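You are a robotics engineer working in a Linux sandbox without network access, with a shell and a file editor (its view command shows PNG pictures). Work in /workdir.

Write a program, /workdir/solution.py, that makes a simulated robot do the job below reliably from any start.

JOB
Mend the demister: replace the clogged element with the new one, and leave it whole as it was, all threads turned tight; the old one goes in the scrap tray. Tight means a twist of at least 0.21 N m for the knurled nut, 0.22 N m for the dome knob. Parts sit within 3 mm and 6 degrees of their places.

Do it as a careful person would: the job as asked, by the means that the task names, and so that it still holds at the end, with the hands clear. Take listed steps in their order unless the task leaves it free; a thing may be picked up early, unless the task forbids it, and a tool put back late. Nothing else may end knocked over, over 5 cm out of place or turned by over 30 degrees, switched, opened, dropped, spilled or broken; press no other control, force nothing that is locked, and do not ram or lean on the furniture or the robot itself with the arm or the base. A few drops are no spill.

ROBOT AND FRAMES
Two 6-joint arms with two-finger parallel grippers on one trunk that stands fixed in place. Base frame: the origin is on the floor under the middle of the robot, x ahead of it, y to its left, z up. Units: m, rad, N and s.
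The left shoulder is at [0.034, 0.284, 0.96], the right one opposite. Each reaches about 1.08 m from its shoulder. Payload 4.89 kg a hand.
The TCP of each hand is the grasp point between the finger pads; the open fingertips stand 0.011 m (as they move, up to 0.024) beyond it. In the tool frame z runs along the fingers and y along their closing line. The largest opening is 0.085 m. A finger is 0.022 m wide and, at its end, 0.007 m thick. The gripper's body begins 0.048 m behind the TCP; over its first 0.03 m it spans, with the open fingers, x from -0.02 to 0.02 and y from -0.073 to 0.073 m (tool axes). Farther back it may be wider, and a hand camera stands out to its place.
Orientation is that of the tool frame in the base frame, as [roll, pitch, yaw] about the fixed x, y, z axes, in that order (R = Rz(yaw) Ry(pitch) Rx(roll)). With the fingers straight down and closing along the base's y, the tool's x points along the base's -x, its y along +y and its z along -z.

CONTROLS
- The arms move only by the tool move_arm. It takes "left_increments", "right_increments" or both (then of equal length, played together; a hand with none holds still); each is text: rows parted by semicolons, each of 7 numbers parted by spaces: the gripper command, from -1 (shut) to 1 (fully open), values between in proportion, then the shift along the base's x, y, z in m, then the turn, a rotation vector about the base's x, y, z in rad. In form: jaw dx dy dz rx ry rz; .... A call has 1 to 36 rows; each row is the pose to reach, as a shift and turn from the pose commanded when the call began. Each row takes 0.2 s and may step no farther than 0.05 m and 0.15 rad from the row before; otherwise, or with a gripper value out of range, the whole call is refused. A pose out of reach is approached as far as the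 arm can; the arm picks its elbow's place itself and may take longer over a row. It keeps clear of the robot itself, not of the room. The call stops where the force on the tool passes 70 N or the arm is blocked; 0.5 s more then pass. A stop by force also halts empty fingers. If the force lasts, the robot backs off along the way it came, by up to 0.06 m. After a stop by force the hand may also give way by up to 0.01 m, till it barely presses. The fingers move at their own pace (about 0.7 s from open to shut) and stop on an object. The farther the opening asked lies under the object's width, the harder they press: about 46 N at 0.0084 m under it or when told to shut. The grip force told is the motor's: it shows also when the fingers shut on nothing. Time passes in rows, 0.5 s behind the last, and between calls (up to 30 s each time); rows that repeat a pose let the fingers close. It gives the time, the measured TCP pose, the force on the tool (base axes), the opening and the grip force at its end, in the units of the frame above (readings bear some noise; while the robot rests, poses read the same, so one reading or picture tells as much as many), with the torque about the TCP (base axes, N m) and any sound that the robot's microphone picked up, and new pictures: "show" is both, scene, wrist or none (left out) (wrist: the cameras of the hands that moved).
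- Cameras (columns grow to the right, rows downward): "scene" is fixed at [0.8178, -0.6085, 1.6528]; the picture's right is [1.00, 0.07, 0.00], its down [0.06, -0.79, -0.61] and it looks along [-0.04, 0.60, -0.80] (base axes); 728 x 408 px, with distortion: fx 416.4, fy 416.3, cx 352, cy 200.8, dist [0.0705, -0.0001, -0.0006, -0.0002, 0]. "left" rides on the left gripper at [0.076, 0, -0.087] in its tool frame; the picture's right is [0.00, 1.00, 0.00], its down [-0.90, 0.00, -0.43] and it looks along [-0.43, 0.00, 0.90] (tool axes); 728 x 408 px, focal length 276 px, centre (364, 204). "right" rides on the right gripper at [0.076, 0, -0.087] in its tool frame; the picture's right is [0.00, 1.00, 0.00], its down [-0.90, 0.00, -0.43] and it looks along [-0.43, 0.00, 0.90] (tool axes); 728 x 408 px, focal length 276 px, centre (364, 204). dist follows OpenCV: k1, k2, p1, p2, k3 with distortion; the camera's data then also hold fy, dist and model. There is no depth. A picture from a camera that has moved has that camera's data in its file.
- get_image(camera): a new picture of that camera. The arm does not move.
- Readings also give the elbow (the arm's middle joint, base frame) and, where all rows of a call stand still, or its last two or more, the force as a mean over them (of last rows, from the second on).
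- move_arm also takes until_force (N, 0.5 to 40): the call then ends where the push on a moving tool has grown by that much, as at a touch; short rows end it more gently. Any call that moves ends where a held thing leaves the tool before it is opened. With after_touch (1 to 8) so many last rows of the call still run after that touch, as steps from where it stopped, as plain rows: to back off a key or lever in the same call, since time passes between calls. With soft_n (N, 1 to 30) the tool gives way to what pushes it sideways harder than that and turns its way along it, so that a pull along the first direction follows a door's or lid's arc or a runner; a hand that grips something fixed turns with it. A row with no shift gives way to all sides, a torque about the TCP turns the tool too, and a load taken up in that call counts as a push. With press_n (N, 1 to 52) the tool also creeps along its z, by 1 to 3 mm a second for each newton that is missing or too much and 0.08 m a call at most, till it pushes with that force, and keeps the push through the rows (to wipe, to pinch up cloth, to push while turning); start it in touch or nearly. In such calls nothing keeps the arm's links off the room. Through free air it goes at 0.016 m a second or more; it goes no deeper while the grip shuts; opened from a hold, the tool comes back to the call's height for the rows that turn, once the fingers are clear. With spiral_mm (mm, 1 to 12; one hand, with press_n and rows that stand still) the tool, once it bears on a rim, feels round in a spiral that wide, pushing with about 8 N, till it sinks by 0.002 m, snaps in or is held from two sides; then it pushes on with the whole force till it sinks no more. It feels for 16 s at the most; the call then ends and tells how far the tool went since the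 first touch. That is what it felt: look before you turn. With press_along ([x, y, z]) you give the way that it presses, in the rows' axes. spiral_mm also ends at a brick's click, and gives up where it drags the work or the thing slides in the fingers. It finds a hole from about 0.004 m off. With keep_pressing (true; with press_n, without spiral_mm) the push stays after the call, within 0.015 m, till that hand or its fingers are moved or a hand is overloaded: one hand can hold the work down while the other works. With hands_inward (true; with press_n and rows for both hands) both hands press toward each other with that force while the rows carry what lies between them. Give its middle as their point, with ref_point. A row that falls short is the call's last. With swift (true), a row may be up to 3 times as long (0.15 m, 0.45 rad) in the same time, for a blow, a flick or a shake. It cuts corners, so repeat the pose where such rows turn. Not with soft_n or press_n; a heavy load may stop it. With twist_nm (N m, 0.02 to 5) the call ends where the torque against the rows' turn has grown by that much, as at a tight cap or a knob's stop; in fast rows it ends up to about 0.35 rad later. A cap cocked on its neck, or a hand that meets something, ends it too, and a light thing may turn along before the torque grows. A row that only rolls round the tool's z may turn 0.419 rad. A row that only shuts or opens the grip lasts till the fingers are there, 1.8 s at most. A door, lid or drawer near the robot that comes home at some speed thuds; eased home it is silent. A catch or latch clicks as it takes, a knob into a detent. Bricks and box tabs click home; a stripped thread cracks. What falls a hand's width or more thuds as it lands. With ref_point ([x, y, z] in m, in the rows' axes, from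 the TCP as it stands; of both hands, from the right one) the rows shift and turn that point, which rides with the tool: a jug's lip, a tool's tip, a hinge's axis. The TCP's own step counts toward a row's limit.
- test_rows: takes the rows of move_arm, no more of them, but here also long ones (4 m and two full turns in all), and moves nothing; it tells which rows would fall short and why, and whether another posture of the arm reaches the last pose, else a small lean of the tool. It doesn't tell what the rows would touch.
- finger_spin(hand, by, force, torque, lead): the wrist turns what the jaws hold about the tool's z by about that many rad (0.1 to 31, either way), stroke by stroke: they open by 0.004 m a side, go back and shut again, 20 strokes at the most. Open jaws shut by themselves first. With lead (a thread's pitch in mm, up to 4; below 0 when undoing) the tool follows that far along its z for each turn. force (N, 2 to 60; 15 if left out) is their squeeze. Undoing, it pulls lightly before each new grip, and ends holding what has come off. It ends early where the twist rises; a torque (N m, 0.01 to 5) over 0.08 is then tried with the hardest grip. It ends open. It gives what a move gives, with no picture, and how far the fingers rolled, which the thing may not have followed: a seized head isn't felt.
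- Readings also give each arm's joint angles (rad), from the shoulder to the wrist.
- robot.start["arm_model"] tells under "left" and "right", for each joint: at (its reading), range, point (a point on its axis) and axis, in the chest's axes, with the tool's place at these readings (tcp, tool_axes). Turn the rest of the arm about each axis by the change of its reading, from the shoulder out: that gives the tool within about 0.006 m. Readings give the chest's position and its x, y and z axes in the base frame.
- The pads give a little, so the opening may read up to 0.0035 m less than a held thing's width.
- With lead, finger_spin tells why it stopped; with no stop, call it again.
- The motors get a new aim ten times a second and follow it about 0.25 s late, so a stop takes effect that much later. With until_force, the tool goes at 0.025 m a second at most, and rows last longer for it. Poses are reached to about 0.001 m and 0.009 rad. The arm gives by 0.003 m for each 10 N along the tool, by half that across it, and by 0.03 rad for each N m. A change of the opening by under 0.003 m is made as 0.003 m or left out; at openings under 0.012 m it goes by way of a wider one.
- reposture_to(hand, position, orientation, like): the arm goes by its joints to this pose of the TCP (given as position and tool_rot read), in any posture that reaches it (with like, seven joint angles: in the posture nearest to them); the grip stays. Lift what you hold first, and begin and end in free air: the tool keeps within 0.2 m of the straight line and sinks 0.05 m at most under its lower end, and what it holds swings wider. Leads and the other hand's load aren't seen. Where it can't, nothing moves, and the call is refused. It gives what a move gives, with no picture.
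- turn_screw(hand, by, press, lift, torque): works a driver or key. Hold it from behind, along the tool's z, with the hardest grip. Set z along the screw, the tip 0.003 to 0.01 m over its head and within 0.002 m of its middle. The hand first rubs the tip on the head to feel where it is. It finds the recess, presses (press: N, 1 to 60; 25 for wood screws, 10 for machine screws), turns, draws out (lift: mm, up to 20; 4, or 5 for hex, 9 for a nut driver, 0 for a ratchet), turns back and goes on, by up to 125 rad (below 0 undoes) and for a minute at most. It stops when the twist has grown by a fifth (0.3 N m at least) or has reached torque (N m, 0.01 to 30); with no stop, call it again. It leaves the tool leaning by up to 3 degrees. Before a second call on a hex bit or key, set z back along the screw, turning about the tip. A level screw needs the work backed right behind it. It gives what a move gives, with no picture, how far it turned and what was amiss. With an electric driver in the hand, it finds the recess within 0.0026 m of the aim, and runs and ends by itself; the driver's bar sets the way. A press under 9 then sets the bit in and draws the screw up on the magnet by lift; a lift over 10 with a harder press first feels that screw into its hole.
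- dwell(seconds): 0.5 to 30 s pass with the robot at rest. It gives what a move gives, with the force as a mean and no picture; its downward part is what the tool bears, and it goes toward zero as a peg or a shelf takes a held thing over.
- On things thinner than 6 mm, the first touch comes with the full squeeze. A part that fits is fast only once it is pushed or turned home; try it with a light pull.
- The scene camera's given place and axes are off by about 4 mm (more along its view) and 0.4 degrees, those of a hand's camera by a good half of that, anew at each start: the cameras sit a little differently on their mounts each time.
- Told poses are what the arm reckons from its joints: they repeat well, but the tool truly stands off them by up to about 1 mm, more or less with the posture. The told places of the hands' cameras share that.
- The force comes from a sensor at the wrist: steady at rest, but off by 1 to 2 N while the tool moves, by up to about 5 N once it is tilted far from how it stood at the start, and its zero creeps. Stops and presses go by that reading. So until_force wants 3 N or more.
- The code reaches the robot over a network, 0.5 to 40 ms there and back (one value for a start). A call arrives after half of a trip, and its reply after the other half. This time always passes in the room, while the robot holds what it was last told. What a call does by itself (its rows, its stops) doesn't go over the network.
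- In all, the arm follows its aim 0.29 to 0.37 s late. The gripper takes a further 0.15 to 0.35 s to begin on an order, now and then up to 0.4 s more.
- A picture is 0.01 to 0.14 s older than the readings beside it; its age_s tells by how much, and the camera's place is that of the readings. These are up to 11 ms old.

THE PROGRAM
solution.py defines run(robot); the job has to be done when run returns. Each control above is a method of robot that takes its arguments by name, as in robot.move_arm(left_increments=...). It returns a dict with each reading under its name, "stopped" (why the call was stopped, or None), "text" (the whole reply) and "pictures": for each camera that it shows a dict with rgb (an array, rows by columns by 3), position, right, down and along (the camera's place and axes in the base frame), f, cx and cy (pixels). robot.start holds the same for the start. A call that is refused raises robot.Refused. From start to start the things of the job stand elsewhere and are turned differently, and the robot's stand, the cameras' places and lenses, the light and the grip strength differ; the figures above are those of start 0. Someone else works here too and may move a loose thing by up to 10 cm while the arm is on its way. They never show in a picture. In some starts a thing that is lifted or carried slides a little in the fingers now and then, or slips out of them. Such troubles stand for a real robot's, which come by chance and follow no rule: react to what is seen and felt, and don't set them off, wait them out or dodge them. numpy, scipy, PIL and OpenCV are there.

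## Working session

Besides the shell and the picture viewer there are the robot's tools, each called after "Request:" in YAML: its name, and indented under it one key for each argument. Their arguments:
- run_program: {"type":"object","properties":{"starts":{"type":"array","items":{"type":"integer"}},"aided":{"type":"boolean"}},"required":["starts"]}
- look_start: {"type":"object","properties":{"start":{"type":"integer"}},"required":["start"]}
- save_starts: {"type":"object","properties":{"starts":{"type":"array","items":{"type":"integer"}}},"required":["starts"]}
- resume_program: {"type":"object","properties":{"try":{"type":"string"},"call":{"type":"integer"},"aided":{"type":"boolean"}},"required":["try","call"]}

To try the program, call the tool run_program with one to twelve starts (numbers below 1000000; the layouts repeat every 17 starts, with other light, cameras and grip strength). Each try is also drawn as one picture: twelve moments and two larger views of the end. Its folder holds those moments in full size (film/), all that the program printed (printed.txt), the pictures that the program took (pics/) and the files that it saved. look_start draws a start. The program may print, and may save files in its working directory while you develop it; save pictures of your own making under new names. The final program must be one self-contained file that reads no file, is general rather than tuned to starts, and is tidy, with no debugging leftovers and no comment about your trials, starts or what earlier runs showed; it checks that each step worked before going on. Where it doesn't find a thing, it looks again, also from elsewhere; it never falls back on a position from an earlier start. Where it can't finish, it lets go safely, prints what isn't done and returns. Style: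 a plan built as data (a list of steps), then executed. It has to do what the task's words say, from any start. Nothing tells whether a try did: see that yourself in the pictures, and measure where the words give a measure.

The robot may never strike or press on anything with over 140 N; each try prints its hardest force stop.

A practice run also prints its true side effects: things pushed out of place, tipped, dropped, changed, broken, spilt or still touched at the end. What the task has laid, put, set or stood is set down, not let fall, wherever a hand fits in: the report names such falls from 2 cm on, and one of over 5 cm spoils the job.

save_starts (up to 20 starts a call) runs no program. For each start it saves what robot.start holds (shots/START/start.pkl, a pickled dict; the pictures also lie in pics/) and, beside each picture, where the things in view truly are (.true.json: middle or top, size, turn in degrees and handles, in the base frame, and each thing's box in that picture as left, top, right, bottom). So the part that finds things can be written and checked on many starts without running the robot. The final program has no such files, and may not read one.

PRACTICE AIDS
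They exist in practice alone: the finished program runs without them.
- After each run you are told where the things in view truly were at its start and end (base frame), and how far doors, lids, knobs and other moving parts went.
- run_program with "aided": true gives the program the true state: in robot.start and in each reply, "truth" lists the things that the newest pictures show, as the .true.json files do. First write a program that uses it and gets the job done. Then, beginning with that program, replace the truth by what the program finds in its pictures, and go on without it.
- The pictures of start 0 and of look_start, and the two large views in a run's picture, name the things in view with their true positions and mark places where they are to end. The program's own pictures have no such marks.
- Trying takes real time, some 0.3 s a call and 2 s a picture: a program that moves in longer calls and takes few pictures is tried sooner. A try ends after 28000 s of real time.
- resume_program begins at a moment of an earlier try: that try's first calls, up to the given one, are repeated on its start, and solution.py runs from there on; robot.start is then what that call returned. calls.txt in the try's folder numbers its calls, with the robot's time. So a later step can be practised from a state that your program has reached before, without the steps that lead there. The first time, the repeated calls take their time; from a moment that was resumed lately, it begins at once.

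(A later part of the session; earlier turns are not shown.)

Request:
run_program:
  starts: [102,104,106,109,112,113,117,118]
  aided: true

```text
start 102: the program ran to its end; ended at 406 s after 190 calls; force stops 0; side effects: none; picture: runs/018_start102/film.png
truly, at the start (base frame, m): element middle [0.864, -0.068, 0.762], turned 41.0 degrees; filter dome middle [0.764, -0.085, 0.818], turned -45.0 degrees; dome knob middle [0.764, -0.085, 0.878], turned -45.0 degrees; scrap tray top [0.874, -0.232, 0.744], turned -60.0 degrees; fire hose cabinet right door middle [0.533, 0.526, 1.1], turned to 0.0 degrees (shut 0.0, open 100.0)
truly, at the end (base frame, m): element middle [0.864, -0.068, 0.762], turned 41.0 degrees; filter dome middle [0.764, -0.085, 0.818], turned -45.0 degrees; dome knob middle [0.67, 0.022, 0.758], turned 52.0 degrees; scrap tray top [0.874, -0.232, 0.744], turned -60.0 degrees; scrap tray middle [0.874, -0.232, 0.755], turned -60.0 degrees; demister leaflet middle [1.117, -0.016, 0.873], turned -66.0 degrees; fire hose cabinet right door middle [0.533, 0.526, 1.1], turned to 0.0 degrees (shut 0.0, open 100.0)
truly, parts that move: fire hose cabinet right door turns from 0 (shut) to 100 (open) degrees: 0 at the start, 0 to 0 on the way, 0 at the end
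Done: draw the left arm back.
Done: find the demister.
Done: measure the demister.
Done: find the new element.
Done: find the scrap tray and free room.
The dome knob was toppled; fetching it again.
Stopped: the dome knob was not found. Not done: unscrew the dome knob; lift the dome off; unscrew the knurled nut; lift the clamp plate off; put the clogged element in the scrap tray; fit the new element; fit the clamp plate; screw the knurled nut tight; fit the dome; screw the dome knob tight; stand clear.

start 104: the program ran to its end; ended at 1411 s after 694 calls; force stops 0; side effects: none; picture: runs/018_start104/film.png
truly, at the start (base frame, m): element middle [0.755, -0.217, 0.762], turned 129.0 degrees; filter dome middle [0.764, -0.085, 0.818], turned -45.0 degrees; dome knob middle [0.764, -0.085, 0.878], turned -45.0 degrees; scrap tray top [0.955, -0.124, 0.744], turned -59.0 degrees; fire hose cabinet right door middle [0.533, 0.526, 1.1], turned to 0.0 degrees (shut 0.0, open 100.0)
truly, at the end (base frame, m): element middle [0.755, -0.217, 0.762], turned 130.0 degrees; clamp plate middle [0.577, -0.018, 0.747], turned -160.0 degrees; filter dome middle [0.665, 0.041, 0.79], turned -8.0 degrees; knurled nut middle [0.809, -0.29, 0.747], turned -142.0 degrees; dome knob middle [0.624, -0.074, 0.75], turned 116.0 degrees; clogged element middle [0.763, -0.086, 0.79], turned -41.0 degrees; scrap tray top [0.955, -0.124, 0.744], turned -59.0 degrees; fire hose cabinet right door middle [0.533, 0.526, 1.1], turned to 0.0 degrees (shut 0.0, open 100.0)
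truly, parts that move: fire hose cabinet right door turns from 0 (shut) to 100 (open) degrees: 0 at the start, 0 to 0 on the way, 0 at the end
Done: draw the left arm back.
Done: find the demister.
Done: measure the demister.
Done: find the new element.
Done: find the scrap tray and free room.
The dome knob was toppled; fetching it again.
Done: unscrew the dome knob.
The dome was toppled; fetching it again.
Done: lift the dome off.
The knurled nut was toppled; fetching it again.
Done: unscrew the knurled nut.
The clamp plate was toppled; fetching it again.
The clamp plate does not stand where it was put; fetching it again.
The clamp plate does not stand where it was put; fetching it again.
The clamp plate does not stand where it was put; fetching it again.
The clamp plate does not stand where it was put; fetching it again.
The clamp plate does not stand where it was put; fetching it again.
The clamp plate does not stand where it was put; fetching it again.
The clamp plate does not stand where it was put; fetching it again.
Stopped: the clamp plate keeps getting away. Not done: lift the clamp plate off; put the clogged element in the scrap tray; fit the new element; fit the clamp plate; screw the knurled nut tight; fit the dome; screw the dome knob tight; stand clear.

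start 106: the program ran to its end; ended at 1555 s after 781 calls; force stops 0; side effects: none; picture: runs/018_start106/film.png
truly, at the start (base frame, m): element middle [0.645, -0.217, 0.762], turned 14.0 degrees; filter dome middle [0.764, -0.156, 0.818], turned -45.0 degrees; dome knob middle [0.764, -0.156, 0.878], turned -45.0 degrees; scrap tray top [0.856, -0.297, 0.744], turned 117.0 degrees; fire hose cabinet right door middle [0.533, 0.455, 1.1], turned to 0.0 degrees (shut 0.0, open 100.0)
truly, at the end (base frame, m): element middle [0.764, -0.156, 0.79], turned 8.0 degrees; filter dome middle [0.763, -0.155, 0.818], turned -52.0 degrees; dome knob middle [0.764, -0.156, 0.878], turned 115.0 degrees; clogged element middle [0.856, -0.3, 0.766], turned 7.0 degrees; scrap tray top [0.856, -0.297, 0.744], turned 117.0 degrees; fire hose cabinet right door middle [0.533, 0.455, 1.1], turned to 0.0 degrees (shut 0.0, open 100.0); scrap tray middle [0.856, -0.297, 0.755], turned 117.0 degrees; demister leaflet middle [1.005, -0.092, 0.873], turned -29.0 degrees
truly, parts that move: fire hose cabinet right door turns from 0 (shut) to 100 (open) degrees: 0 at the start, 0 to 0 on the way, 0 at the end
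Done: draw the left arm back.
Done: find the demister.
Done: measure the demister.
Done: find the new element.
Done: find the scrap tray and free room.
The dome knob was toppled; fetching it again.
Done: unscrew the dome knob.
The dome was toppled; fetching it again.
Done: lift the dome off.
The knurled nut was toppled; fetching it again.
The knurled nut does not stand where it was put; fetching it again.
Done: unscrew the knurled nut.
The clamp plate was toppled; fetching it again.
Done: lift the clamp plate off.
The clogged element was toppled; fetching it again.
Done: put the clogged element in the scrap tray.
The new element was toppled; fetching it again.
Done: fit the new element.
Done: fit the clamp plate.
Done: screw the knurled nut tight.
Done: fit the dome.
Done: screw the dome knob tight.
Done: stand clear.

start 109: the program ran to its end; ended at 1587 s after 780 calls; force stops 0; side effects: none; picture: runs/018_start109/film.png
truly, at the start (base frame, m): element middle [0.698, -0.165, 0.762], turned -166.0 degrees; filter dome middle [0.799, -0.12, 0.818], turned -45.0 degrees; dome knob middle [0.799, -0.12, 0.878], turned -45.0 degrees; scrap tray top [0.918, -0.348, 0.744], turned -35.0 degrees; fire hose cabinet right door middle [0.569, 0.491, 1.1], turned to 0.0 degrees (shut 0.0, open 100.0); demister leaflet middle [0.993, 0.018, 0.873], turned -65.0 degrees
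truly, at the end (base frame, m): element middle [0.799, -0.121, 0.79], turned -141.0 degrees; filter dome middle [0.798, -0.121, 0.818], turned -51.0 degrees; dome knob middle [0.799, -0.12, 0.878], turned 96.0 degrees; clogged element middle [0.917, -0.344, 0.766], turned -76.0 degrees; scrap tray top [0.918, -0.348, 0.744], turned -35.0 degrees; fire hose cabinet right door middle [0.569, 0.491, 1.1], turned to 0.0 degrees (shut 0.0, open 100.0); demister leaflet middle [0.993, 0.018, 0.873], turned -65.0 degrees; scrap tray middle [0.918, -0.348, 0.755], turned -35.0 degrees
truly, parts that move: fire hose cabinet right door turns from 0 (shut) to 100 (open) degrees: 0 at the start, 0 to 0 on the way, 0 at the end; blue mailer left inner wall turns from 90 (shut) to 0 (open) degrees: 0 at the start, 0 to 0 on the way, 0 at the end; blue mailer left wall top turns from 90 (shut) to 0 (open) degrees: 0 at the start, 0 to 0 on the way, 0 at the end
Done: draw the left arm back.
Done: find the demister.
Done: measure the demister.
Done: find the new element.
Done: find the scrap tray and free room.
The dome knob was toppled; fetching it again.
Done: unscrew the dome knob.
The dome was toppled; fetching it again.
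Done: lift the dome off.
The knurled nut was toppled; fetching it again.
Done: unscrew the knurled nut.
The clamp plate was toppled; fetching it again.
Done: lift the clamp plate off.
The clogged element was toppled; fetching it again.
Done: put the clogged element in the scrap tray.
The new element was toppled; fetching it again.
Done: fit the new element.
Done: fit the clamp plate.
Done: screw the knurled nut tight.
Done: fit the dome.
Done: screw the dome knob tight.
Done: stand clear.

start 112: the program ran to its end; ended at 1609 s after 763 calls; force stops 0; side effects: none; picture: runs/018_start112/film.png
truly, at the start (base frame, m): element middle [0.829, -0.29, 0.762], turned 121.0 degrees; filter dome middle [0.834, -0.085, 0.818], turned -45.0 degrees; dome knob middle [0.834, -0.085, 0.878], turned -45.0 degrees; scrap tray top [0.974, -0.232, 0.744], turned 139.0 degrees; fire hose cabinet right door middle [0.604, 0.526, 1.1], turned to 0.0 degrees (shut 0.0, open 100.0)
truly, at the end (base frame, m): element middle [0.829, -0.291, 0.762], turned 121.0 degrees; clamp plate middle [0.904, -0.184, 0.761], turned -170.0 degrees; filter dome middle [0.745, 0.046, 0.79], turned -8.0 degrees; knurled nut middle [0.71, -0.124, 0.747], turned -142.0 degrees; dome knob middle [0.699, -0.045, 0.75], turned 82.0 degrees; clogged element middle [0.834, -0.085, 0.79], turned -45.0 degrees; scrap tray top [0.975, -0.233, 0.744], turned 139.0 degrees; scrap tray middle [0.975, -0.233, 0.755], turned 139.0 degrees; fire hose cabinet right door middle [0.604, 0.526, 1.1], turned to 0.0 degrees (shut 0.0, open 100.0); demister leaflet middle [1.043, 0.113, 0.873], turned -58.0 degrees
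truly, parts that move: fire hose cabinet right door turns from 0 (shut) to 100 (open) degrees: 0 at the start, 0 to 0 on the way, 0 at the end
Done: draw the left arm back.
Done: find the demister.
Done: measure the demister.
Done: find the new element.
Done: find the scrap tray and free room.
The dome knob was toppled; fetching it again.
Done: unscrew the dome knob.
The dome was toppled; fetching it again.
Done: lift the dome off.
The knurled nut was toppled; fetching it again.
The knurled nut slipped out of the fingers; fetching it again.
Done: unscrew the knurled nut.
The clamp plate was toppled; fetching it again.
The clamp plate does not stand where it was put; fetching it again.
The clamp plate does not stand where it was put; fetching it again.
The clamp plate does not stand where it was put; fetching it again.
The clamp plate does not stand where it was put; fetching it again.
The clamp plate does not stand where it was put; fetching it again.
The clamp plate does not stand where it was put; fetching it again.
The clamp plate slipped out of the fingers; fetching it again.
Stopped: the clamp plate keeps getting away. Not done: lift the clamp plate off; put the clogged element in the scrap tray; fit the new element; fit the clamp plate; screw the knurled nut tight; fit the dome; screw the dome knob tight; stand clear.

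start 113: the program ran to its end; ended at 477 s after 222 calls; force stops 0; side effects: mf cover on the floor; picture: runs/018_start113/film.png
truly, at the start (base frame, m): element middle [0.681, -0.291, 0.762], turned 56.0 degrees; filter dome middle [0.764, -0.226, 0.818], turned -45.0 degrees; dome knob middle [0.764, -0.226, 0.878], turned -45.0 degrees; scrap tray top [0.867, -0.434, 0.744], turned -108.0 degrees; fire hose cabinet right door middle [0.533, 0.385, 1.1], turned to 0.0 degrees (shut 0.0, open 100.0)
truly, at the end (base frame, m): element middle [0.681, -0.291, 0.762], turned 56.0 degrees; clamp plate middle [0.764, -0.226, 0.819], turned -45.0 degrees; filter dome middle [0.815, -1.767, 0.042], turned 38.0 degrees; knurled nut middle [0.764, -0.226, 0.833], turned -45.0 degrees; dome knob middle [0.72, -0.092, 0.75], turned -43.0 degrees; clogged element middle [0.764, -0.226, 0.79], turned -45.0 degrees; scrap tray top [0.867, -0.434, 0.744], turned -108.0 degrees; fire hose cabinet right door middle [0.533, 0.385, 1.1], turned to 0.0 degrees (shut 0.0, open 100.0)
truly, parts that move: fire hose cabinet right door turns from 0 (shut) to 100 (open) degrees: 0 at the start, 0 to 0 on the way, 0 at the end
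Done: draw the left arm back.
Done: find the demister.
Done: measure the demister.
Done: find the new element.
Done: find the scrap tray and free room.
The dome knob was toppled; fetching it again.
Done: unscrew the dome knob.
The dome slipped out of the fingers; fetching it again.
Stopped: the dome was not found. Not done: lift the dome off; unscrew the knurled nut; lift the clamp plate off; put the clogged element in the scrap tray; fit the new element; fit the clamp plate; screw the knurled nut tight; fit the dome; screw the dome knob tight; stand clear.

start 117: the program ran to its end; ended at 726 s after 351 calls; force stops 0; side effects: mf nut on the floor; picture: runs/018_start117/film.png
truly, at the start (base frame, m): element middle [0.811, -0.348, 0.762], turned -167.0 degrees; filter dome middle [0.728, -0.191, 0.818], turned -45.0 degrees; dome knob middle [0.728, -0.191, 0.878], turned -45.0 degrees; scrap tray top [0.958, -0.411, 0.744], turned -62.0 degrees; fire hose cabinet right door middle [0.498, 0.42, 1.1], turned to 0.0 degrees (shut 0.0, open 100.0)
truly, at the end (base frame, m): element middle [0.811, -0.348, 0.762], turned -167.0 degrees; clamp plate middle [0.728, -0.191, 0.819], turned -44.0 degrees; filter dome middle [0.703, -0.016, 0.79], turned -7.0 degrees; dome knob middle [0.613, -0.106, 0.75], turned -169.0 degrees; clogged element middle [0.728, -0.191, 0.79], turned -44.0 degrees; scrap tray top [0.958, -0.411, 0.744], turned -62.0 degrees; fire hose cabinet right door middle [0.498, 0.42, 1.1], turned to 0.0 degrees (shut 0.0, open 100.0)
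truly, parts that move: fire hose cabinet right door turns from 0 (shut) to 100 (open) degrees: 0 at the start, 0 to 0 on the way, 0 at the end
Done: draw the left arm back.
Done: find the demister.
Done: measure the demister.
Done: find the new element.
Done: find the scrap tray and free room.
The dome knob slipped out of the fingers; fetching it again.
The dome knob slipped out of the fingers; fetching it again.
Done: unscrew the dome knob.
The dome was toppled; fetching it again.
Done: lift the dome off.
The knurled nut slipped out of the fingers; fetching it again.
The knurled nut does not stand where it was put; fetching it again.
The knurled nut slipped out of the fingers; fetching it again.
Stopped: the knurled nut was not found. Not done: unscrew the knurled nut; lift the clamp plate off; put the clogged element in the scrap tray; fit the new element; fit the clamp plate; screw the knurled nut tight; fit the dome; screw the dome knob tight; stand clear.

start 118: the program ran to its end; ended at 51 s after 29 calls; force stops 0; side effects: none; picture: runs/018_start118/film.png
truly, at the start (base frame, m): element middle [0.83, -0.208, 0.762], turned 17.0 degrees; filter dome middle [0.799, -0.05, 0.818], turned -45.0 degrees; dome knob middle [0.799, -0.05, 0.878], turned -45.0 degrees; scrap tray top [0.999, -0.286, 0.744], turned -27.0 degrees; fire hose cabinet right door middle [0.569, 0.561, 1.1], turned to 0.0 degrees (shut 0.0, open 100.0)
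truly, at the end (base frame, m): element middle [0.83, -0.208, 0.762], turned 17.0 degrees; filter dome middle [0.799, -0.05, 0.818], turned -45.0 degrees; dome knob middle [0.799, -0.05, 0.878], turned -45.0 degrees; scrap tray top [0.999, -0.286, 0.744], turned -27.0 degrees; scrap tray middle [0.999, -0.286, 0.755], turned -27.0 degrees; fire hose cabinet right door middle [0.569, 0.561, 1.1], turned to 0.0 degrees (shut 0.0, open 100.0); demister leaflet middle [1.159, 0.029, 0.873], turned -64.0 degrees
truly, parts that move: fire hose cabinet right door turns from 0 (shut) to 100 (open) degrees: 0 at the start, 0 to 0 on the way, 0 at the end
Done: draw the left arm back.
Done: find the demister.
Stopped: the demister could not be measured. Not done: measure the demister; find the new element; find the scrap tray and free room; unscrew the dome knob; lift the dome off; unscrew the knurled nut; lift the clamp plate off; put the clogged element in the scrap tray; fit the new element; fit the clamp plate; screw the knurled nut tight; fit the dome; screw the dome knob tight; stand clear.
```

```bash
cd /workdir && cat src/a_head.py src/b_parts.py src/c_vision.py
```

```text
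"""Mend the demister: strip it, swap its element, and build it up again.

The right hand does the work; the left one is drawn back out of its way.
All lengths are in m, angles in rad, forces in N, in the robot's base frame.
"""
from contextlib import suppress
from dataclasses import dataclass, replace
from functools import cached_property
from itertools import chain
from typing import NamedTuple

import cv2
import numpy as np
from scipy import ndimage
from scipy.spatial.transform import Rotation

UP = np.array([0.0, 0.0, 1.0])
STILL = np.zeros(3)


class Trouble(Exception):
    """A step could not be done."""


class Setback(Trouble):
    """A part has to be fetched anew."""


def unit(v):
    return v / np.linalg.norm(v, axis=-1, keepdims=True)


def turn(rotvec):
    return Rotation.from_rotvec(rotvec).as_matrix()


def rotvec_of(matrix):
    return Rotation.from_matrix(matrix).as_rotvec()


def heading(angle):
    return np.array([np.cos(angle), np.sin(angle), 0.0])


def wrapped(angle):
    return (angle + np.pi) % (2 * np.pi) - np.pi


def flat(v):
    return np.asarray(v, float) * [1.0, 1.0, 0.0]


def apart(a, b):
    """The level distance between points."""
    return np.linalg.norm(flat(a - b), axis=-1)


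def at_height(point, z):
    return np.array([point[0], point[1], z])


def tilted(*degrees):
    """Axes with these tilts, all the way round."""
    return [np.sin(tilt) * heading(yaw) + np.cos(tilt) * UP for tilt in np.radians(degrees)
            for yaw in np.linspace(0, 2 * np.pi, 20 if np.sin(tilt) > 0.01 else 1, endpoint=False)]


def across(axis):
    """Two unit vectors at right angles to an axis and to each other."""
    first = unit(np.cross(axis, [0.0, 1.0, 0.0] if abs(axis[1]) < 0.9 else [1.0, 0.0, 0.0]))
    return first, np.cross(axis, first)




# ---------------------------------------------------------------- the parts

@dataclass(frozen=True)
class Shape:
    """A turned part. Pairs are (radius, height over its foot)."""
    paint: str
    profile: tuple      # the outer line, from the foot up
    rings: tuple        # circles that show as edges
    below: tuple = ()   # more circles, that show only when it is tipped over
    tilts: tuple = ()   # in degrees: the other ways it can rest, besides upright
    bore: float = 0.0   # the radius of the hole through it

    @property
    def height(self):
        return self.profile[-1][1]

    @property
    def radius(self):
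        return max(r for r, _ in self.profile)

    @property
    def tipping(self):
        """Let go at a smaller tilt than this, it falls back upright."""
        return np.arctan2(self.radius, 0.6 * self.height) - 0.15

    def radius_at(self, z):
        r, h = np.array(self.profile).T
        return np.interp(z, h + 1e-9 * np.arange(len(h)), r, left=-1.0, right=-1.0)

    def base(self, axis):
        """From its foot to the spot under its middle on which it rests, with its axis this way."""
        lowest = min(z * axis[2] - r * np.hypot(axis[0], axis[1]) for r, z in self.profile)
        return flat(axis) * self.height / 2 + lowest * UP

    def under(self, other):
        """This shape with another one standing on it."""
        def lifted(pairs):
            return tuple((r, h + self.height) for r, h in pairs)
        return Shape(self.paint, self.profile + lifted(other.profile), self.rings + lifted(other.rings))


DOME = Shape("red",
             ((0.042, 0.0), (0.042, 0.069), (0.039, 0.0768), (0.020, 0.0823), (0.020, 0.098), (0.019, 0.100)),
             ((0.0421, 0.039), (0.0421, 0.0528), (0.039, 0.0768), (0.021, 0.082), (0.0193, 0.0995), (0.004, 0.100)),
             below=((0.042, 0.0),), tilts=(90, 137, 180))
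KNOB = Shape("dark",
             ((0.010, 0.0), (0.010, 0.005), (0.0178, 0.005), (0.0178, 0.016), (0.015, 0.0203)),
             ((0.0178, 0.005), (0.0178, 0.016), (0.0151, 0.0203)),
             below=((0.010, 0.0), (0.0033, 0.0)), tilts=(90, 180))
NUT = Shape("yellow",
            ((0.0085, 0.0), (0.0085, 0.004), (0.0141, 0.004), (0.0141, 0.0146)),
            ((0.0142, 0.0039), (0.0141, 0.0146), (0.0044, 0.0144)),
            below=((0.0085, 0.0), (0.0044, 0.0)), tilts=(90, 180), bore=0.0046)
PLATE = Shape("pale",
              ((0.0246, 0.0), (0.0246, 0.003), (0.0116, 0.003), (0.0116, 0.0136)),
              ((0.0246, 0.0), (0.0248, 0.003), (0.0117, 0.0035), (0.0116, 0.0136), (0.0045, 0.0137)),
              below=((0.0045, 0.0),), tilts=(141, 180), bore=0.0047)
ELEMENT = Shape("dark",
                ((0.0257, 0.0), (0.0257, 0.0437)),
                ((0.0257, 0.0003), (0.0257, 0.0437), (0.0141, 0.0445), (0.0123, 0.0404), (0.0123, 0.0025)),
                below=((0.0257, 0.0045), (0.0257, 0.0395), (0.0141, -0.0005)), tilts=(90,), bore=0.013)
CLOSED = DOME.under(KNOB)

TRAY_HALF, TRAY_RIM, TRAY_FLOOR = 0.065, 0.030, 0.004
CUP_FLOOR = 0.028       # over the bench
STUD_TOP = 0.112        # over the cup's floor
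# ---------------------------------------------------------------- pictures

def tip_reach(width):
    """How far the fingertips stand beyond the TCP at this opening."""
    return np.sqrt(0.0571 ** 2 - (0.0376 - (0.085 - width) / 2) ** 2) - 0.032


class View:
    """A picture with its camera. The mount is the camera's true shift and turn off its told place."""

    def __init__(self, picture, mount=None, hand=None):
        self.picture = picture
        self.rgb = cv2.GaussianBlur(picture["rgb"].astype(np.float32), (0, 0), 0.6)
        self.size = self.rgb.shape[:2]
        self.hand = hand
        u, _, vt = np.linalg.svd(np.column_stack([picture[k] for k in ("right", "down", "along")]))
        self.told = np.array(picture["position"], float), u @ vt
        self.set_mount(np.zeros(6) if mount is None else mount)

    def set_mount(self, mount):
        self.mount = mount
        self.position, self.axes = self.placed(mount)
        self.blocked = self.gripper_mask()

    def placed(self, mount):
        position, axes = self.told
        return position + axes @ mount[:3], axes @ turn(mount[3:])

    def project(self, points, mount=None):
        position, axes = (self.position, self.axes) if mount is None else self.placed(mount)
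        p, lens = (points - position) @ axes, self.picture
        depth = np.maximum(p[..., 2], 1e-3)
        x, y = np.clip(p[..., 0] / depth, -9, 9), np.clip(p[..., 1] / depth, -9, 9)
        if lens.get("dist") is not None:
            k1, k2, p1, p2, k3 = lens["dist"]
            r2 = x * x + y * y
            gain = 1 + r2 * (k1 + r2 * (k2 + r2 * k3))
            x, y = (x * gain + 2 * p1 * x * y + p2 * (r2 + 2 * x * x),
                    y * gain + 2 * p2 * x * y + p1 * (r2 + 2 * y * y))
        return np.stack([lens["cx"] - 0.5 + lens["f"] * x,
                         lens["cy"] - 0.5 + lens.get("fy", lens["f"]) * y], -1)

    def gripper_mask(self):
        """The pixels that the camera's own gripper covers."""
        mask = np.zeros(self.size, np.uint8)
        if self.hand is not None:
            tcp, axes, width = self.hand
            half, tip = width / 2, tip_reach(width)
            # Each solid is a list of slices: half its depth in x, then y and z, in tool axes.
            finger = [[(0.012, half - 0.0003, tip + 0.001), (0.012, half + 0.009, tip + 0.001),
                       (0.012, half - 0.0003, tip - 0.039), (0.012, half + 0.009, tip - 0.039)],
                      [(0.008, half + 0.004, tip - 0.012), (0.008, half + 0.017, tip - 0.015),
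                       (0.015, half + 0.004, tip - 0.04), (0.015, half + 0.03, tip - 0.036)],
                      [(0.02, half - 0.001, tip - 0.04), (0.02, half + 0.032, tip - 0.038),
                       (0.02, 0.006, -0.075), (0.02, half + 0.048, -0.08)]]
            palm = [(0.022, -0.02, -0.046), (0.022, 0.02, -0.046), (0.04, -0.035, -0.08), (0.04, 0.035, -0.08)]
            for solid in [palm] + finger + [[(x, -y, z) for x, y, z in part] for part in finger]:
                corners = np.array([(s * x, y, z) for x, y, z in solid for s in (-1, 1)])
                pixels = np.round(self.project(tcp + corners @ axes.T)).astype(np.int32)
                cv2.fillConvexPoly(mask, cv2.convexHull(pixels), 1)
        return mask > 0

    def shows(self, pixels, margin=2):
        """Which of these pixels lie in the picture and clear of the gripper."""
        u, v = np.round(pixels[..., 0]).astype(int), np.round(pixels[..., 1]).astype(int)
        rows, columns = self.size
        inside = (u >= margin) & (u < columns - margin) & (v >= margin) & (v < rows - margin)
        return inside & ~self.blocked[np.clip(v, 0, rows - 1), np.clip(u, 0, columns - 1)]

    def read(self, pixels, image=None):
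        """The values of the picture, or of an image made from it, at these pixels."""
        image = self.rgb if image is None else image
        where = pixels.reshape(-1, 2).astype(np.float32)
        padded = np.resize(where, (-(-len(where) // 1000), 1000, 2))
        values = cv2.remap(image, padded, None, cv2.INTER_LINEAR, borderMode=cv2.BORDER_REPLICATE)
        return values.reshape((-1,) + image.shape[2:])[:len(where)].reshape(pixels.shape[:-1] + image.shape[2:])

    def cover(self, points):
        """Leave out the pixels that a solid with these corners covers."""
        mask = np.zeros(self.size, np.uint8)
        cv2.fillConvexPoly(mask, cv2.convexHull(np.round(self.project(points)).astype(np.int32)), 1)
        self.blocked = self.blocked | (mask > 0)

    def painted(self, paint):
        """An image that is 1 where the picture has this kind of colour."""
        r, g, b = np.moveaxis(self.rgb + 4.0, -1, 0)
        light = (r + g + b) / np.median((r + g + b)[~self.blocked])
        yellow = (r > 0.9 * g) & (g > np.where(r < 1.5 * g, 1.4, 1.7) * b)
        red = (r > 1.45 * g) & (r > 1.45 * b) & ~yellow
        return {"red": red, "yellow": yellow, "dark": (light < 0.8) & ~red,
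                "pale": (light > 0.6) & ~red & ~yellow}[paint].astype(np.float32)

    def share(self, points, image):
        """The mean of an image over each set of points; what doesn't show counts little."""
        pixels = self.project(points)
        seen = self.shows(pixels)
        return (self.read(pixels, image) * seen).sum(-1) / np.maximum(seen.sum(-1), 0.6 * seen.shape[-1])

    @cached_property
    def grain(self):
        """The structure tensor (xx, xy, yy), scaled so that a clear edge has a trace near 1."""
        dx, dy = (cv2.Sobel(self.rgb, -1, *order) / 8 for order in ((1, 0), (0, 1)))
        tensor = cv2.GaussianBlur(np.stack([(dx * dx).sum(-1), (dx * dy).sum(-1), (dy * dy).sum(-1)], -1), (0, 0), 0.8)
        return tensor / (tensor[..., :1] + tensor[..., 2:] + 4.0 ** 2)


def circles(pairs, foot, axis, count):
    """Points on circles about an axis, given as (radius, height) pairs."""
    e1, e2 = across(axis)
    a = np.linspace(0, 2 * np.pi, count, endpoint=False)[:, None]
    return np.vstack([foot + z * axis + r * (np.cos(a) * e1 + np.sin(a) * e2) for r, z in pairs])


def hidden(shape, foot, axis, points, eye):
    """Which points a part hides from the eye."""
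    steps = np.geomspace(0.001, 0.15, 36)[:, None, None]
    along = points + steps * unit(eye - points) - foot
    z = along @ axis
    off = np.linalg.norm(along - z[..., None] * axis, axis=-1)
    return ((off < shape.radius_at(z) - 1e-4) & (off > shape.bore + 1e-4)).any(0)


def outline(shape, foot, axis, view):
    """Points on the edges that a part turns to a camera, their pixels, and the edges' normals there."""
    pixel = np.linalg.norm(foot + axis * shape.height - view.position) / view.picture["f"]
    rings = shape.rings + (shape.below if axis[2] < 0.7 else ())
    points = [circles([(r, z)], foot, axis, int(np.clip(2.5 * r / pixel, 24, 120))) for r, z in rings]
    tangents = [unit(np.cross(axis, ring - foot)) for ring in points]
    eye = view.position - foot
    eye = eye - (eye @ axis) * axis
    for (r, low), (r_top, high) in zip(shape.profile, shape.profile[1:]):
        if r == r_top and high - low > 0.008 and np.linalg.norm(eye) > 1.3 * r:
            a = np.arccos(r / np.linalg.norm(eye))
            z = np.linspace(low + 0.002, high - 0.002, int((high - low) / 0.003))[:, None]
            for side in (-a, a):
                points.append(foot + z * axis + r * turn(side * axis) @ unit(eye))
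                tangents.append(np.tile(axis, (len(z), 1)))
    points, tangents = np.vstack(points), np.vstack(tangents)
    pixels = view.project(points)
    run = unit(view.project(points + 1e-4 * tangents) - pixels + 1e-12)
    seen = ~hidden(shape, foot, axis, points, view.position)
    return points[seen], pixels[seen], run[seen] @ [[0.0, 1.0], [-1.0, 0.0]]


def nearest_edges(view, pixels, normals, reach):
    """For each pixel: how far along its normal the best edge lies, and that edge's contrast."""
    offsets = np.arange(-reach - 1.0, reach + 1.01, 0.5)
    line = pixels[:, None] + offsets[:, None] * normals[:, None]
    run = (normals @ [[0.0, -1.0], [1.0, 0.0]])[:, None]
    colour = sum(view.read(line + k * run) for k in (-1.2, 0.0, 1.2)) / 3
    slope = np.linalg.norm(colour[:, 2:] - colour[:, :-2], axis=-1)
    left, middle, right = slope[:, :-2], slope[:, 1:-1], slope[:, 2:]
    offsets = offsets[2:-2]
    merit = np.sqrt(middle) * np.exp(-0.5 * (offsets / (0.8 * reach)) ** 2)
    merit *= (middle >= left) & (middle >= right) & view.shows(line[:, 2:-2])
    best = np.arange(len(pixels)), merit.argmax(1)
    bend = np.minimum(left[best] - 2 * middle[best] + right[best], -1e-6)
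    return offsets[best[1]] + 0.25 * (left[best] - right[best]) / bend, middle[best] * (merit[best] > 0)


@dataclass
class Fit:
    foot: np.ndarray
    axis: np.ndarray
    mount: np.ndarray
    support: float      # the share of the outline that lies on an edge of the picture
    count: int          # how many points of the outline showed

    @property
    def evidence(self):
        """Of two outlines that fit equally well, the one that explains more edges has more of this."""
        return (self.support - 0.55) * self.count


def fit(shape, views, foot, axis=UP, shifts=(), turns=(), mount_spread=None, reaches=(4, 3, 2, 1.5, 1.5)):
    """Lay a part's outline on the edges of some views.

    The part may move along `shifts` and turn about its middle by `turns`; their lengths tell how
    much is to be expected. With `mount_spread` the camera's mount is fitted too.
    """
    rows = [np.r_[s, np.zeros(9)] for s in shifts] + [np.r_[np.zeros(3), t, np.zeros(6)] for t in turns]
    if mount_spread is not None:
        rows += [np.r_[np.zeros(6), m] for m in np.diag(mount_spread)]
    freedom, amount = np.array(rows), np.zeros(len(rows))
    foot0, axis0, mount0 = np.array(foot, float), np.array(axis, float), views[0].mount
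    middle = foot0 + axis0 * shape.height * 0.8

    def moved(points, amount):
        x = amount @ freedom
        return middle + x[:3] + (points - middle) @ turn(x[3:6]).T

    def misses(found, amount):
        mount = None if mount_spread is None else mount0 + (amount @ freedom)[6:]
        return np.concatenate([((view.project(moved(points, amount), mount) - edge) * normals).sum(1)
                               for view, points, edge, normals in found])

    for reach in reaches:
        found, contrasts = [], []
        for view in views:
            edges = outline(shape, foot, axis, view)
            points, pixels, normals = (values[view.shows(edges[1], 6)] for values in edges)
            if len(points) >= 20:
                offset, contrast = nearest_edges(view, pixels, normals, reach)
                x = amount @ freedom
                at_rest = middle + (points - middle - x[:3]) @ turn(x[3:6])
                found.append((view, at_rest, pixels + offset[:, None] * normals, normals))
                contrasts.append(contrast)
        if not found:
            return Fit(np.array(foot, float), axis, mount0, 0.0, 0)
        contrast = np.concatenate(contrasts)
        for _ in range(3):
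            miss = misses(found, amount)
            slope = np.column_stack([(misses(found, amount + 1e-3 * e) - miss) / 1e-3 for e in np.eye(len(amount))])
            weight = contrast ** 2 / (contrast ** 2 + 8.0 ** 2) / (1 + (miss / (0.3 * reach)) ** 2)
            amount = amount - np.linalg.solve(slope.T @ (slope * weight[:, None]) + np.eye(len(amount)),
                                              slope.T @ (weight * miss) + amount)
        x = amount @ freedom
        foot, axis = moved(foot0, amount), turn(x[3:6]) @ axis0
        support = float(np.mean((np.abs(misses(found, amount)) < 0.9) & (contrast > 4.0)))
        if mount_spread is not None:
            for view in views:
                view.set_mount(mount0 + x[6:])
    return Fit(foot, axis, views[0].mount, support, len(contrast))
```

```bash
cd /workdir && cat src/d_find.py src/e_arm.py
```

```text
def grid_about(point, span, step):
    """Places on a level square about a point."""
    ticks = np.arange(-span, span + step / 2, step)
    return point + np.stack(np.meshgrid(ticks, ticks, [0.0], indexing="ij"), -1).reshape(-1, 3)


def best_place(shape, view, feet, axis=UP):
    """Of many places, the one where a part's colour and outline suit a view best, and how well (0 to 1)."""
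    if not len(feet):
        return None, 0.0
    inside = [(0.75 * shape.radius_at(z), z) for z in shape.height * np.array([0.15, 0.45, 0.7, 0.97])]
    colour = view.share(feet[:, None] + circles(inside, np.zeros(3), axis, 8), view.painted(shape.paint))
    feet = feet[colour > (0.45 if abs(axis[2]) > 0.7 else 0.2)]
    if not len(feet):
        return None, 0.0
    merit = np.zeros(len(feet))
    tiles = np.unique(np.round(feet[:, :2] / 0.05), axis=0, return_inverse=True)[1].ravel()
    for tile in range(tiles.max() + 1):
        mine = tiles == tile
        middle = feet[mine].mean(0)
        points, _, normals = outline(shape, middle, axis, view)
        pixels = view.project(feet[mine, None] + points - middle)
        seen = view.shows(pixels)
        xx, xy, yy = np.moveaxis(view.read(pixels, view.grain), -1, 0)
        nx, ny = normals.T
        along = np.maximum((xx - yy) * (nx * nx - ny * ny) + 4 * xy * nx * ny, 0.0)
        merit[mine] = (along * seen).sum(1) / np.maximum(seen.sum(1), 0.7 * len(points))
    return feet[merit.argmax()], float(merit.max())


def find_tray(views, near, span):
    """The middle of the yellow tray on the bench, its turn, and how well that suits the views (0 to 1)."""
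    border = np.array([p for t in np.linspace(-1, 1, 7)[1:-1] for p in ((t, -1, 0), (t, 1, 0), (-1, t, 0), (1, t, 0))])
    inner = np.vstack([border * (TRAY_HALF - 0.004), border[::3] * 0.03]) + TRAY_RIM * UP
    outer = border * (TRAY_HALF + 0.006)
    yellow = [cv2.GaussianBlur(view.painted("yellow"), (0, 0), 1.5) for view in views]

    def colour(points):
        """Whether any view shows yellow at these points, and whether any shows them at all."""
        pixels = [view.project(points) for view in views]
        seen = [view.shows(p) for view, p in zip(views, pixels)]
        return np.max([v.read(p, y) * s for v, p, y, s in zip(views, pixels, yellow, seen)], 0), np.any(seen, 0)

    places = grid_about(near, span, 0.004)
    places = places[colour(places[:, None] + inner)[0].mean(1) > 0.25]
    best = near, 0.0, 0.0
    for yaw in np.arange(0, np.pi / 2, np.pi / 24) if len(places) else ():
        value, seen = colour(places[:, None] + inner @ turn(yaw * UP).T)
        merit = value.sum(1) / np.maximum(seen.sum(1), 0.5 * len(inner))
        around = places[:, None] + outer @ turn(yaw * UP).T
        spill = [np.minimum(*(v.read(p, y) * v.shows(p) for p in (v.project(around), v.project(around + TRAY_RIM * UP))))
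                 for v, y in zip(views, yellow)]
        merit -= np.max(spill, 0).mean(1)
        if merit.max() > best[2]:
            best = places[merit > merit.max() - 0.01].mean(0), yaw, float(merit.max())
    return best


class Bench:
    """A map of the bench's top about the demister: where it is bare, and where tall things stand."""
    SPAN, STEP = 0.40, 0.005

    def __init__(self, middle):
        self.middle = middle
        count = int(round(2 * self.SPAN / self.STEP)) + 1
        self.cells = grid_about(middle, self.SPAN, self.STEP).reshape(count, count, 3)
        self.top = np.ones((count, count), bool)
        self.bare = np.zeros((count, count), bool)
        self.tall_gap = np.ones((count, count))
        self.tone = None

    def lookup(self, image, points):
        index = np.round((points[..., :2] - self.middle[:2] + self.SPAN) / self.STEP).astype(int)
        index = np.clip(index, 0, len(image) - 1)
        return image[index[..., 0], index[..., 1]]

    def distance_to(self, mask):
        return ndimage.distance_transform_edt(~mask) * self.STEP if mask.any() else np.ones(mask.shape)

    def tones(self, view):
        """Which cells show in a view, and their blueness, greenness and light, in units of the bench's spread."""
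        pixels = view.project(self.cells)
        r, g, b = np.moveaxis(np.log(view.read(pixels, cv2.GaussianBlur(view.rgb, (0, 0), 1.5)) + 4.0), -1, 0)
        return view.shows(pixels, 4), np.stack([(b - r) / 0.06, (2 * g - r - b) / 0.09, (r + g + b) / 1.5], -1)

    def bare_in(self, view):
        """Which cells show in a view, and which of them have the bench's colour."""
        seen, tones = self.tones(view)
        return seen, seen & (np.abs(tones - self.tone).max(-1) < 1.0)

    def chart(self, views, known):
        """Draw the map; the first view is from high up. `known` marks the cells under things kept track of."""
        seen, tones = self.tones(views[0])
        self.tone = np.median(tones[seen & ~known & (apart(self.cells, self.middle) < 0.15)], 0)
        self.tone = np.median(tones[self.bare_in(views[0])[1]], 0)
        bare = np.any([self.bare_in(view)[1] for view in views], 0)
        labels, _ = ndimage.label(ndimage.binary_opening(bare | known, iterations=2))
        self.bare = labels == self.lookup(labels, self.middle)
        hull = cv2.convexHull(np.argwhere(self.bare)[:, ::-1].astype(np.int32))
        self.top = cv2.fillConvexPoly(np.zeros(bare.shape, np.uint8), hull, 1) > 0
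        self.tall_gap = self.distance_to(ndimage.binary_opening(self.top & ~self.bare, iterations=4))

    def looks_free(self, view, spot, radius):
        """Whether what a view shows of a round patch is bare."""
        seen, bare = self.bare_in(view)
        return (seen & ~bare)[apart(self.cells, spot) < radius].mean() < 0.15


# ---------------------------------------------------------------- the arm

PAD = 0.022                     # a finger's width
LEANS = (-0.87, 0.66)           # how far the hand can lean with its fingers at the bench
GIVE = np.array([0.00015, 0.00015, 0.0003])     # the arm's give for each N, with the fingers down


@dataclass(frozen=True)
class Pose:
    """A hand's pose with the closing line level. It leans about that line: below 0, its camera goes up."""
    point: np.ndarray
    yaw: float
    lean: float = 0.0

    @property
    def axes(self):
        return turn(self.yaw * UP) @ turn([0.0, -self.lean, 0.0]) @ np.diag([-1.0, 1.0, -1.0])

    def raised(self, by):
        return replace(self, point=self.point + by * UP)

    def at_least(self, z):
        return self.raised(max(z - self.point[2], 0.0))

    def fingertips(self, width):
        """The height of the fingers' lowest corner at this opening."""
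        return self.point[2] - tip_reach(width) * np.cos(self.lean) - PAD / 2 * abs(np.sin(self.lean))


def righting_lean(axis):
    """The lean at which the hand holds upright what has this axis in the tool's frame."""
    return np.arctan2(-axis[0], -axis[2])


class Posture(NamedTuple):
    """How the arm stands for a pose."""
    bearing: float          # of the plane in which it bends
    spare: float            # the reach that is left
    roll: float             # the last joint's angle
    forearm: np.ndarray     # where the forearm meets the wrist


class Arm:
    """One arm: its readings, its reach, and its moves. It keeps count of the pose last commanded."""
    OPEN = 0.085
    ROLL_END = 2.9

    def __init__(self, robot, side):
        self.robot, self.side, self.reading = robot, side, robot.start
        self.opening, self.held_width = self.OPEN, None
        self.aim_point, self.aim_axes = self.point, self.axes
        model = robot.start["arm_model"][side]
        points, axes = np.array(model["point"]), np.array(model["axis"])
        self.shoulder = robot.start["chest position"] + points[0]
        self.length = np.linalg.norm(np.cross(np.diff(points[2:5], axis=0), axes[1]), axis=1).sum()
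        self.offset = (points[5] - points[0]) @ axes[1]
        self.wrist = abs((points[6] - points[5]) @ axes[5])
        self.hand = (model["tcp"] - points[5]) @ axes[6]

    def read(self, name):
        return np.array(self.reading[f"{self.side}_{name}"], float)

    @property
    def point(self):
        return self.read("position")

    @property
    def axes(self):
        return Rotation.from_euler("xyz", self.read("tool_rot")).as_matrix()

    @property
    def width(self):
        return float(self.read("gripper_width"))

    @property
    def force(self):
        return self.read("wrist_force")

    @property
    def roll_angle(self):
        return self.read("joint angles")[6]

    @property
    def pose(self):
        """The commanded pose."""
        _, y, z = self.aim_axes.T
        yaw = np.arctan2(-y[0], y[1])
        return Pose(self.aim_point, yaw, np.arctan2(z @ heading(yaw), -z[2]))

    def posture(self, pose):
        x, _, z = pose.axes.T
        wrist = pose.point - self.hand * z - self.shoulder
        bearing = np.arctan2(wrist[1], wrist[0]) - np.arcsin(self.offset / np.hypot(wrist[0], wrist[1]))
        bend = unit(np.cross(z, heading(bearing + np.pi / 2)))
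        forearm = wrist - self.wrist * bend
        spare = self.length - np.hypot(forearm @ heading(bearing), forearm[2])
        return Posture(bearing, spare, np.arctan2(np.cross(x, bend) @ z, -bend @ x), self.shoulder + forearm)

    def upright(self, point, roll=0.0):
        """The pose with the fingers straight down and the last joint at this angle."""
        return Pose(point, self.posture(Pose(point, 0.0)).bearing - roll)

    def reaches(self, *poses):
        return all(p.spare > 0.012 and abs(p.roll) < self.ROLL_END + 0.05 for p in map(self.posture, poses))

    def balls(self, pose, width):
        """Middles and radii of balls that cover the hand, at this opening, and the wrist."""
        half, tip, posture = width / 2, tip_reach(width), self.posture(pose)
        finger = [(0, half + 0.003, tip - 0.01, 0.011), (0, half + 0.008, tip - 0.03, 0.015),
                  (0, half + 0.018, -0.04, 0.02), (0, 0.05, -0.065, 0.023)]
        body = [(0, 0, -0.078, 0.032), (0, 0, -0.11, 0.042), (0, 0, -0.15, 0.045), (0, 0, -0.19, 0.048),
                (0, 0, -0.24, 0.065), (0.076, 0, -0.1, 0.03)]
        hand = np.array(body + finger + [(x, -y, z, r) for x, y, z, r in finger])
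        housings = posture.forearm - np.outer([0.0, self.offset], heading(posture.bearing + np.pi / 2))
        return np.vstack([pose.point + hand[:, :3] @ pose.axes.T, housings]), np.r_[hand[:, 3], 0.06, 0.06]

    def way(self, start, goal, step=0.04):
        """The poses of the rows from start to goal, turning the way that the last joint allows."""
        bearings = [self.posture(pose).bearing for pose in (start, goal)]
        swing = wrapped(goal.yaw - bearings[1]) - wrapped(start.yaw - bearings[0]) + bearings[1] - bearings[0]
        shift, tip = goal.point - start.point, goal.lean - start.lean
        count = int(max(np.linalg.norm(shift) / step, np.hypot(swing, tip) / 0.125)) + 1
        return [Pose(start.point + s * shift, start.yaw + s * swing, start.lean + s * tip)
                for s in np.arange(1, count + 1) / count]

    def play(self, rows, **options):
        """Run rows of (shift, turn). Tells why they were stopped, if they were."""
        jaw = np.clip(2 * self.opening / self.OPEN - 1, -1, 1)
        text = "; ".join(" ".join(f"{v:.5f}" for v in (jaw, *shift, *spin)) for shift, spin in rows)
        self.reading = self.robot.move_arm(**{self.side + "_increments": text}, **options)
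        stopped, short = self.reading["stopped"], "out of reach" in self.reading["text"]
        shift, spin = rows[-1]
        if "press_n" in options:
            self.aim_point, self.aim_axes = self.point - GIVE * self.force, self.axes
        elif stopped and "on the row's line" in self.reading["text"]:
            along = unit(shift)
            self.aim_point = self.aim_point + ((self.point - self.aim_point) @ along) * along
        elif stopped or short:
            self.aim_point, self.aim_axes = self.point, self.axes
        else:
            self.aim_point, self.aim_axes = self.aim_point + shift, turn(spin) @ self.aim_axes
        if self.held_width and (self.width < self.held_width - 0.008 or "left the tool" in (stopped or "")):
            self.held_width = None
            raise Setback("slipped out of the fingers")
        if short:
            raise Trouble("a pose was out of reach")
        return stopped

    def follow(self, poses, **options):
        for first in range(0, len(poses), 22):
            rows = [(pose.point - self.aim_point, rotvec_of(pose.axes @ self.aim_axes.T))
                    for pose in poses[first:first + 22]]
            if self.play(rows, **options):
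                return True
        return False

    def move(self, *goals, step=0.04):
        """Go through free air by way of these poses."""
        poses = [self.pose]
        for goal in goals:
            poses += self.way(poses[-1], goal, step)
        if self.follow(poses[1:] + poses[-1:]):
            raise Trouble("the hand was stopped on its way")
        if self.recount():
            self.follow(poses[-1:] * 2)

    def recount(self):
        """With no load on the hand, it stands at the commanded pose. Tells whether the count was off."""
        off = np.linalg.norm(self.point - self.aim_point) > 0.0012
        if off:
            self.aim_point = self.point
        return off

    def feel(self, goal, force=4.0):
        """Go slowly toward a pose, till a touch. Tells whether there was one."""
        return self.follow(self.way(self.pose, goal, 0.006), until_force=force)

    def spiral(self, width_mm):
        """Feel round for the hole under the held part, push it down, and give way to what side load is left."""
        self.play([(STILL, STILL)] * 2, press_n=8, spiral_mm=width_mm, press_along=[0, 0, -1])
        self.play([(GIVE * flat(self.force), STILL)] * 2)

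    def roll(self, to, pitch=0.0, rate=0.4, pull=0.0, **options):
        """Roll the tool till the last joint is at this angle, following a thread; then draw it back by `pull`."""
        angle, z = to - self.roll_angle, self.aim_axes[:, 2]
        count = int(abs(angle) / rate) + 1
        rows = [(z * pitch * a / (2 * np.pi), z * a) for a in angle * np.arange(1, count + 1) / count]
        last = rows[-1][0] - pull * z, rows[-1][1]
        return self.play(rows + [last] * (2 if pull else 0), **options)

    def open(self, width=OPEN):
        self.opening, self.held_width = width, None
        self.play([(STILL, STILL)])
        self.recount()

    def shut(self, width):
        """Shut the fingers. Tells whether they hold something of this width."""
        self.opening = 0.0
        self.play([(STILL, STILL)])
        self.held_width = width if abs(self.width - width) < 0.004 else None
        return self.held_width is not None

    def spin(self, by, torque, pitch):
        """Screw on in the wrist's own short strokes, and end open. Tells whether the torque was reached."""
        self.reading = self.robot.finger_spin(hand=self.side, by=by, torque=torque, lead=1000 * pitch)
        self.aim_point, self.aim_axes, self.held_width = self.point, self.axes, None
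        self.opening = self.width
        return "torque asked for" in (self.reading["stopped"] or "")
```

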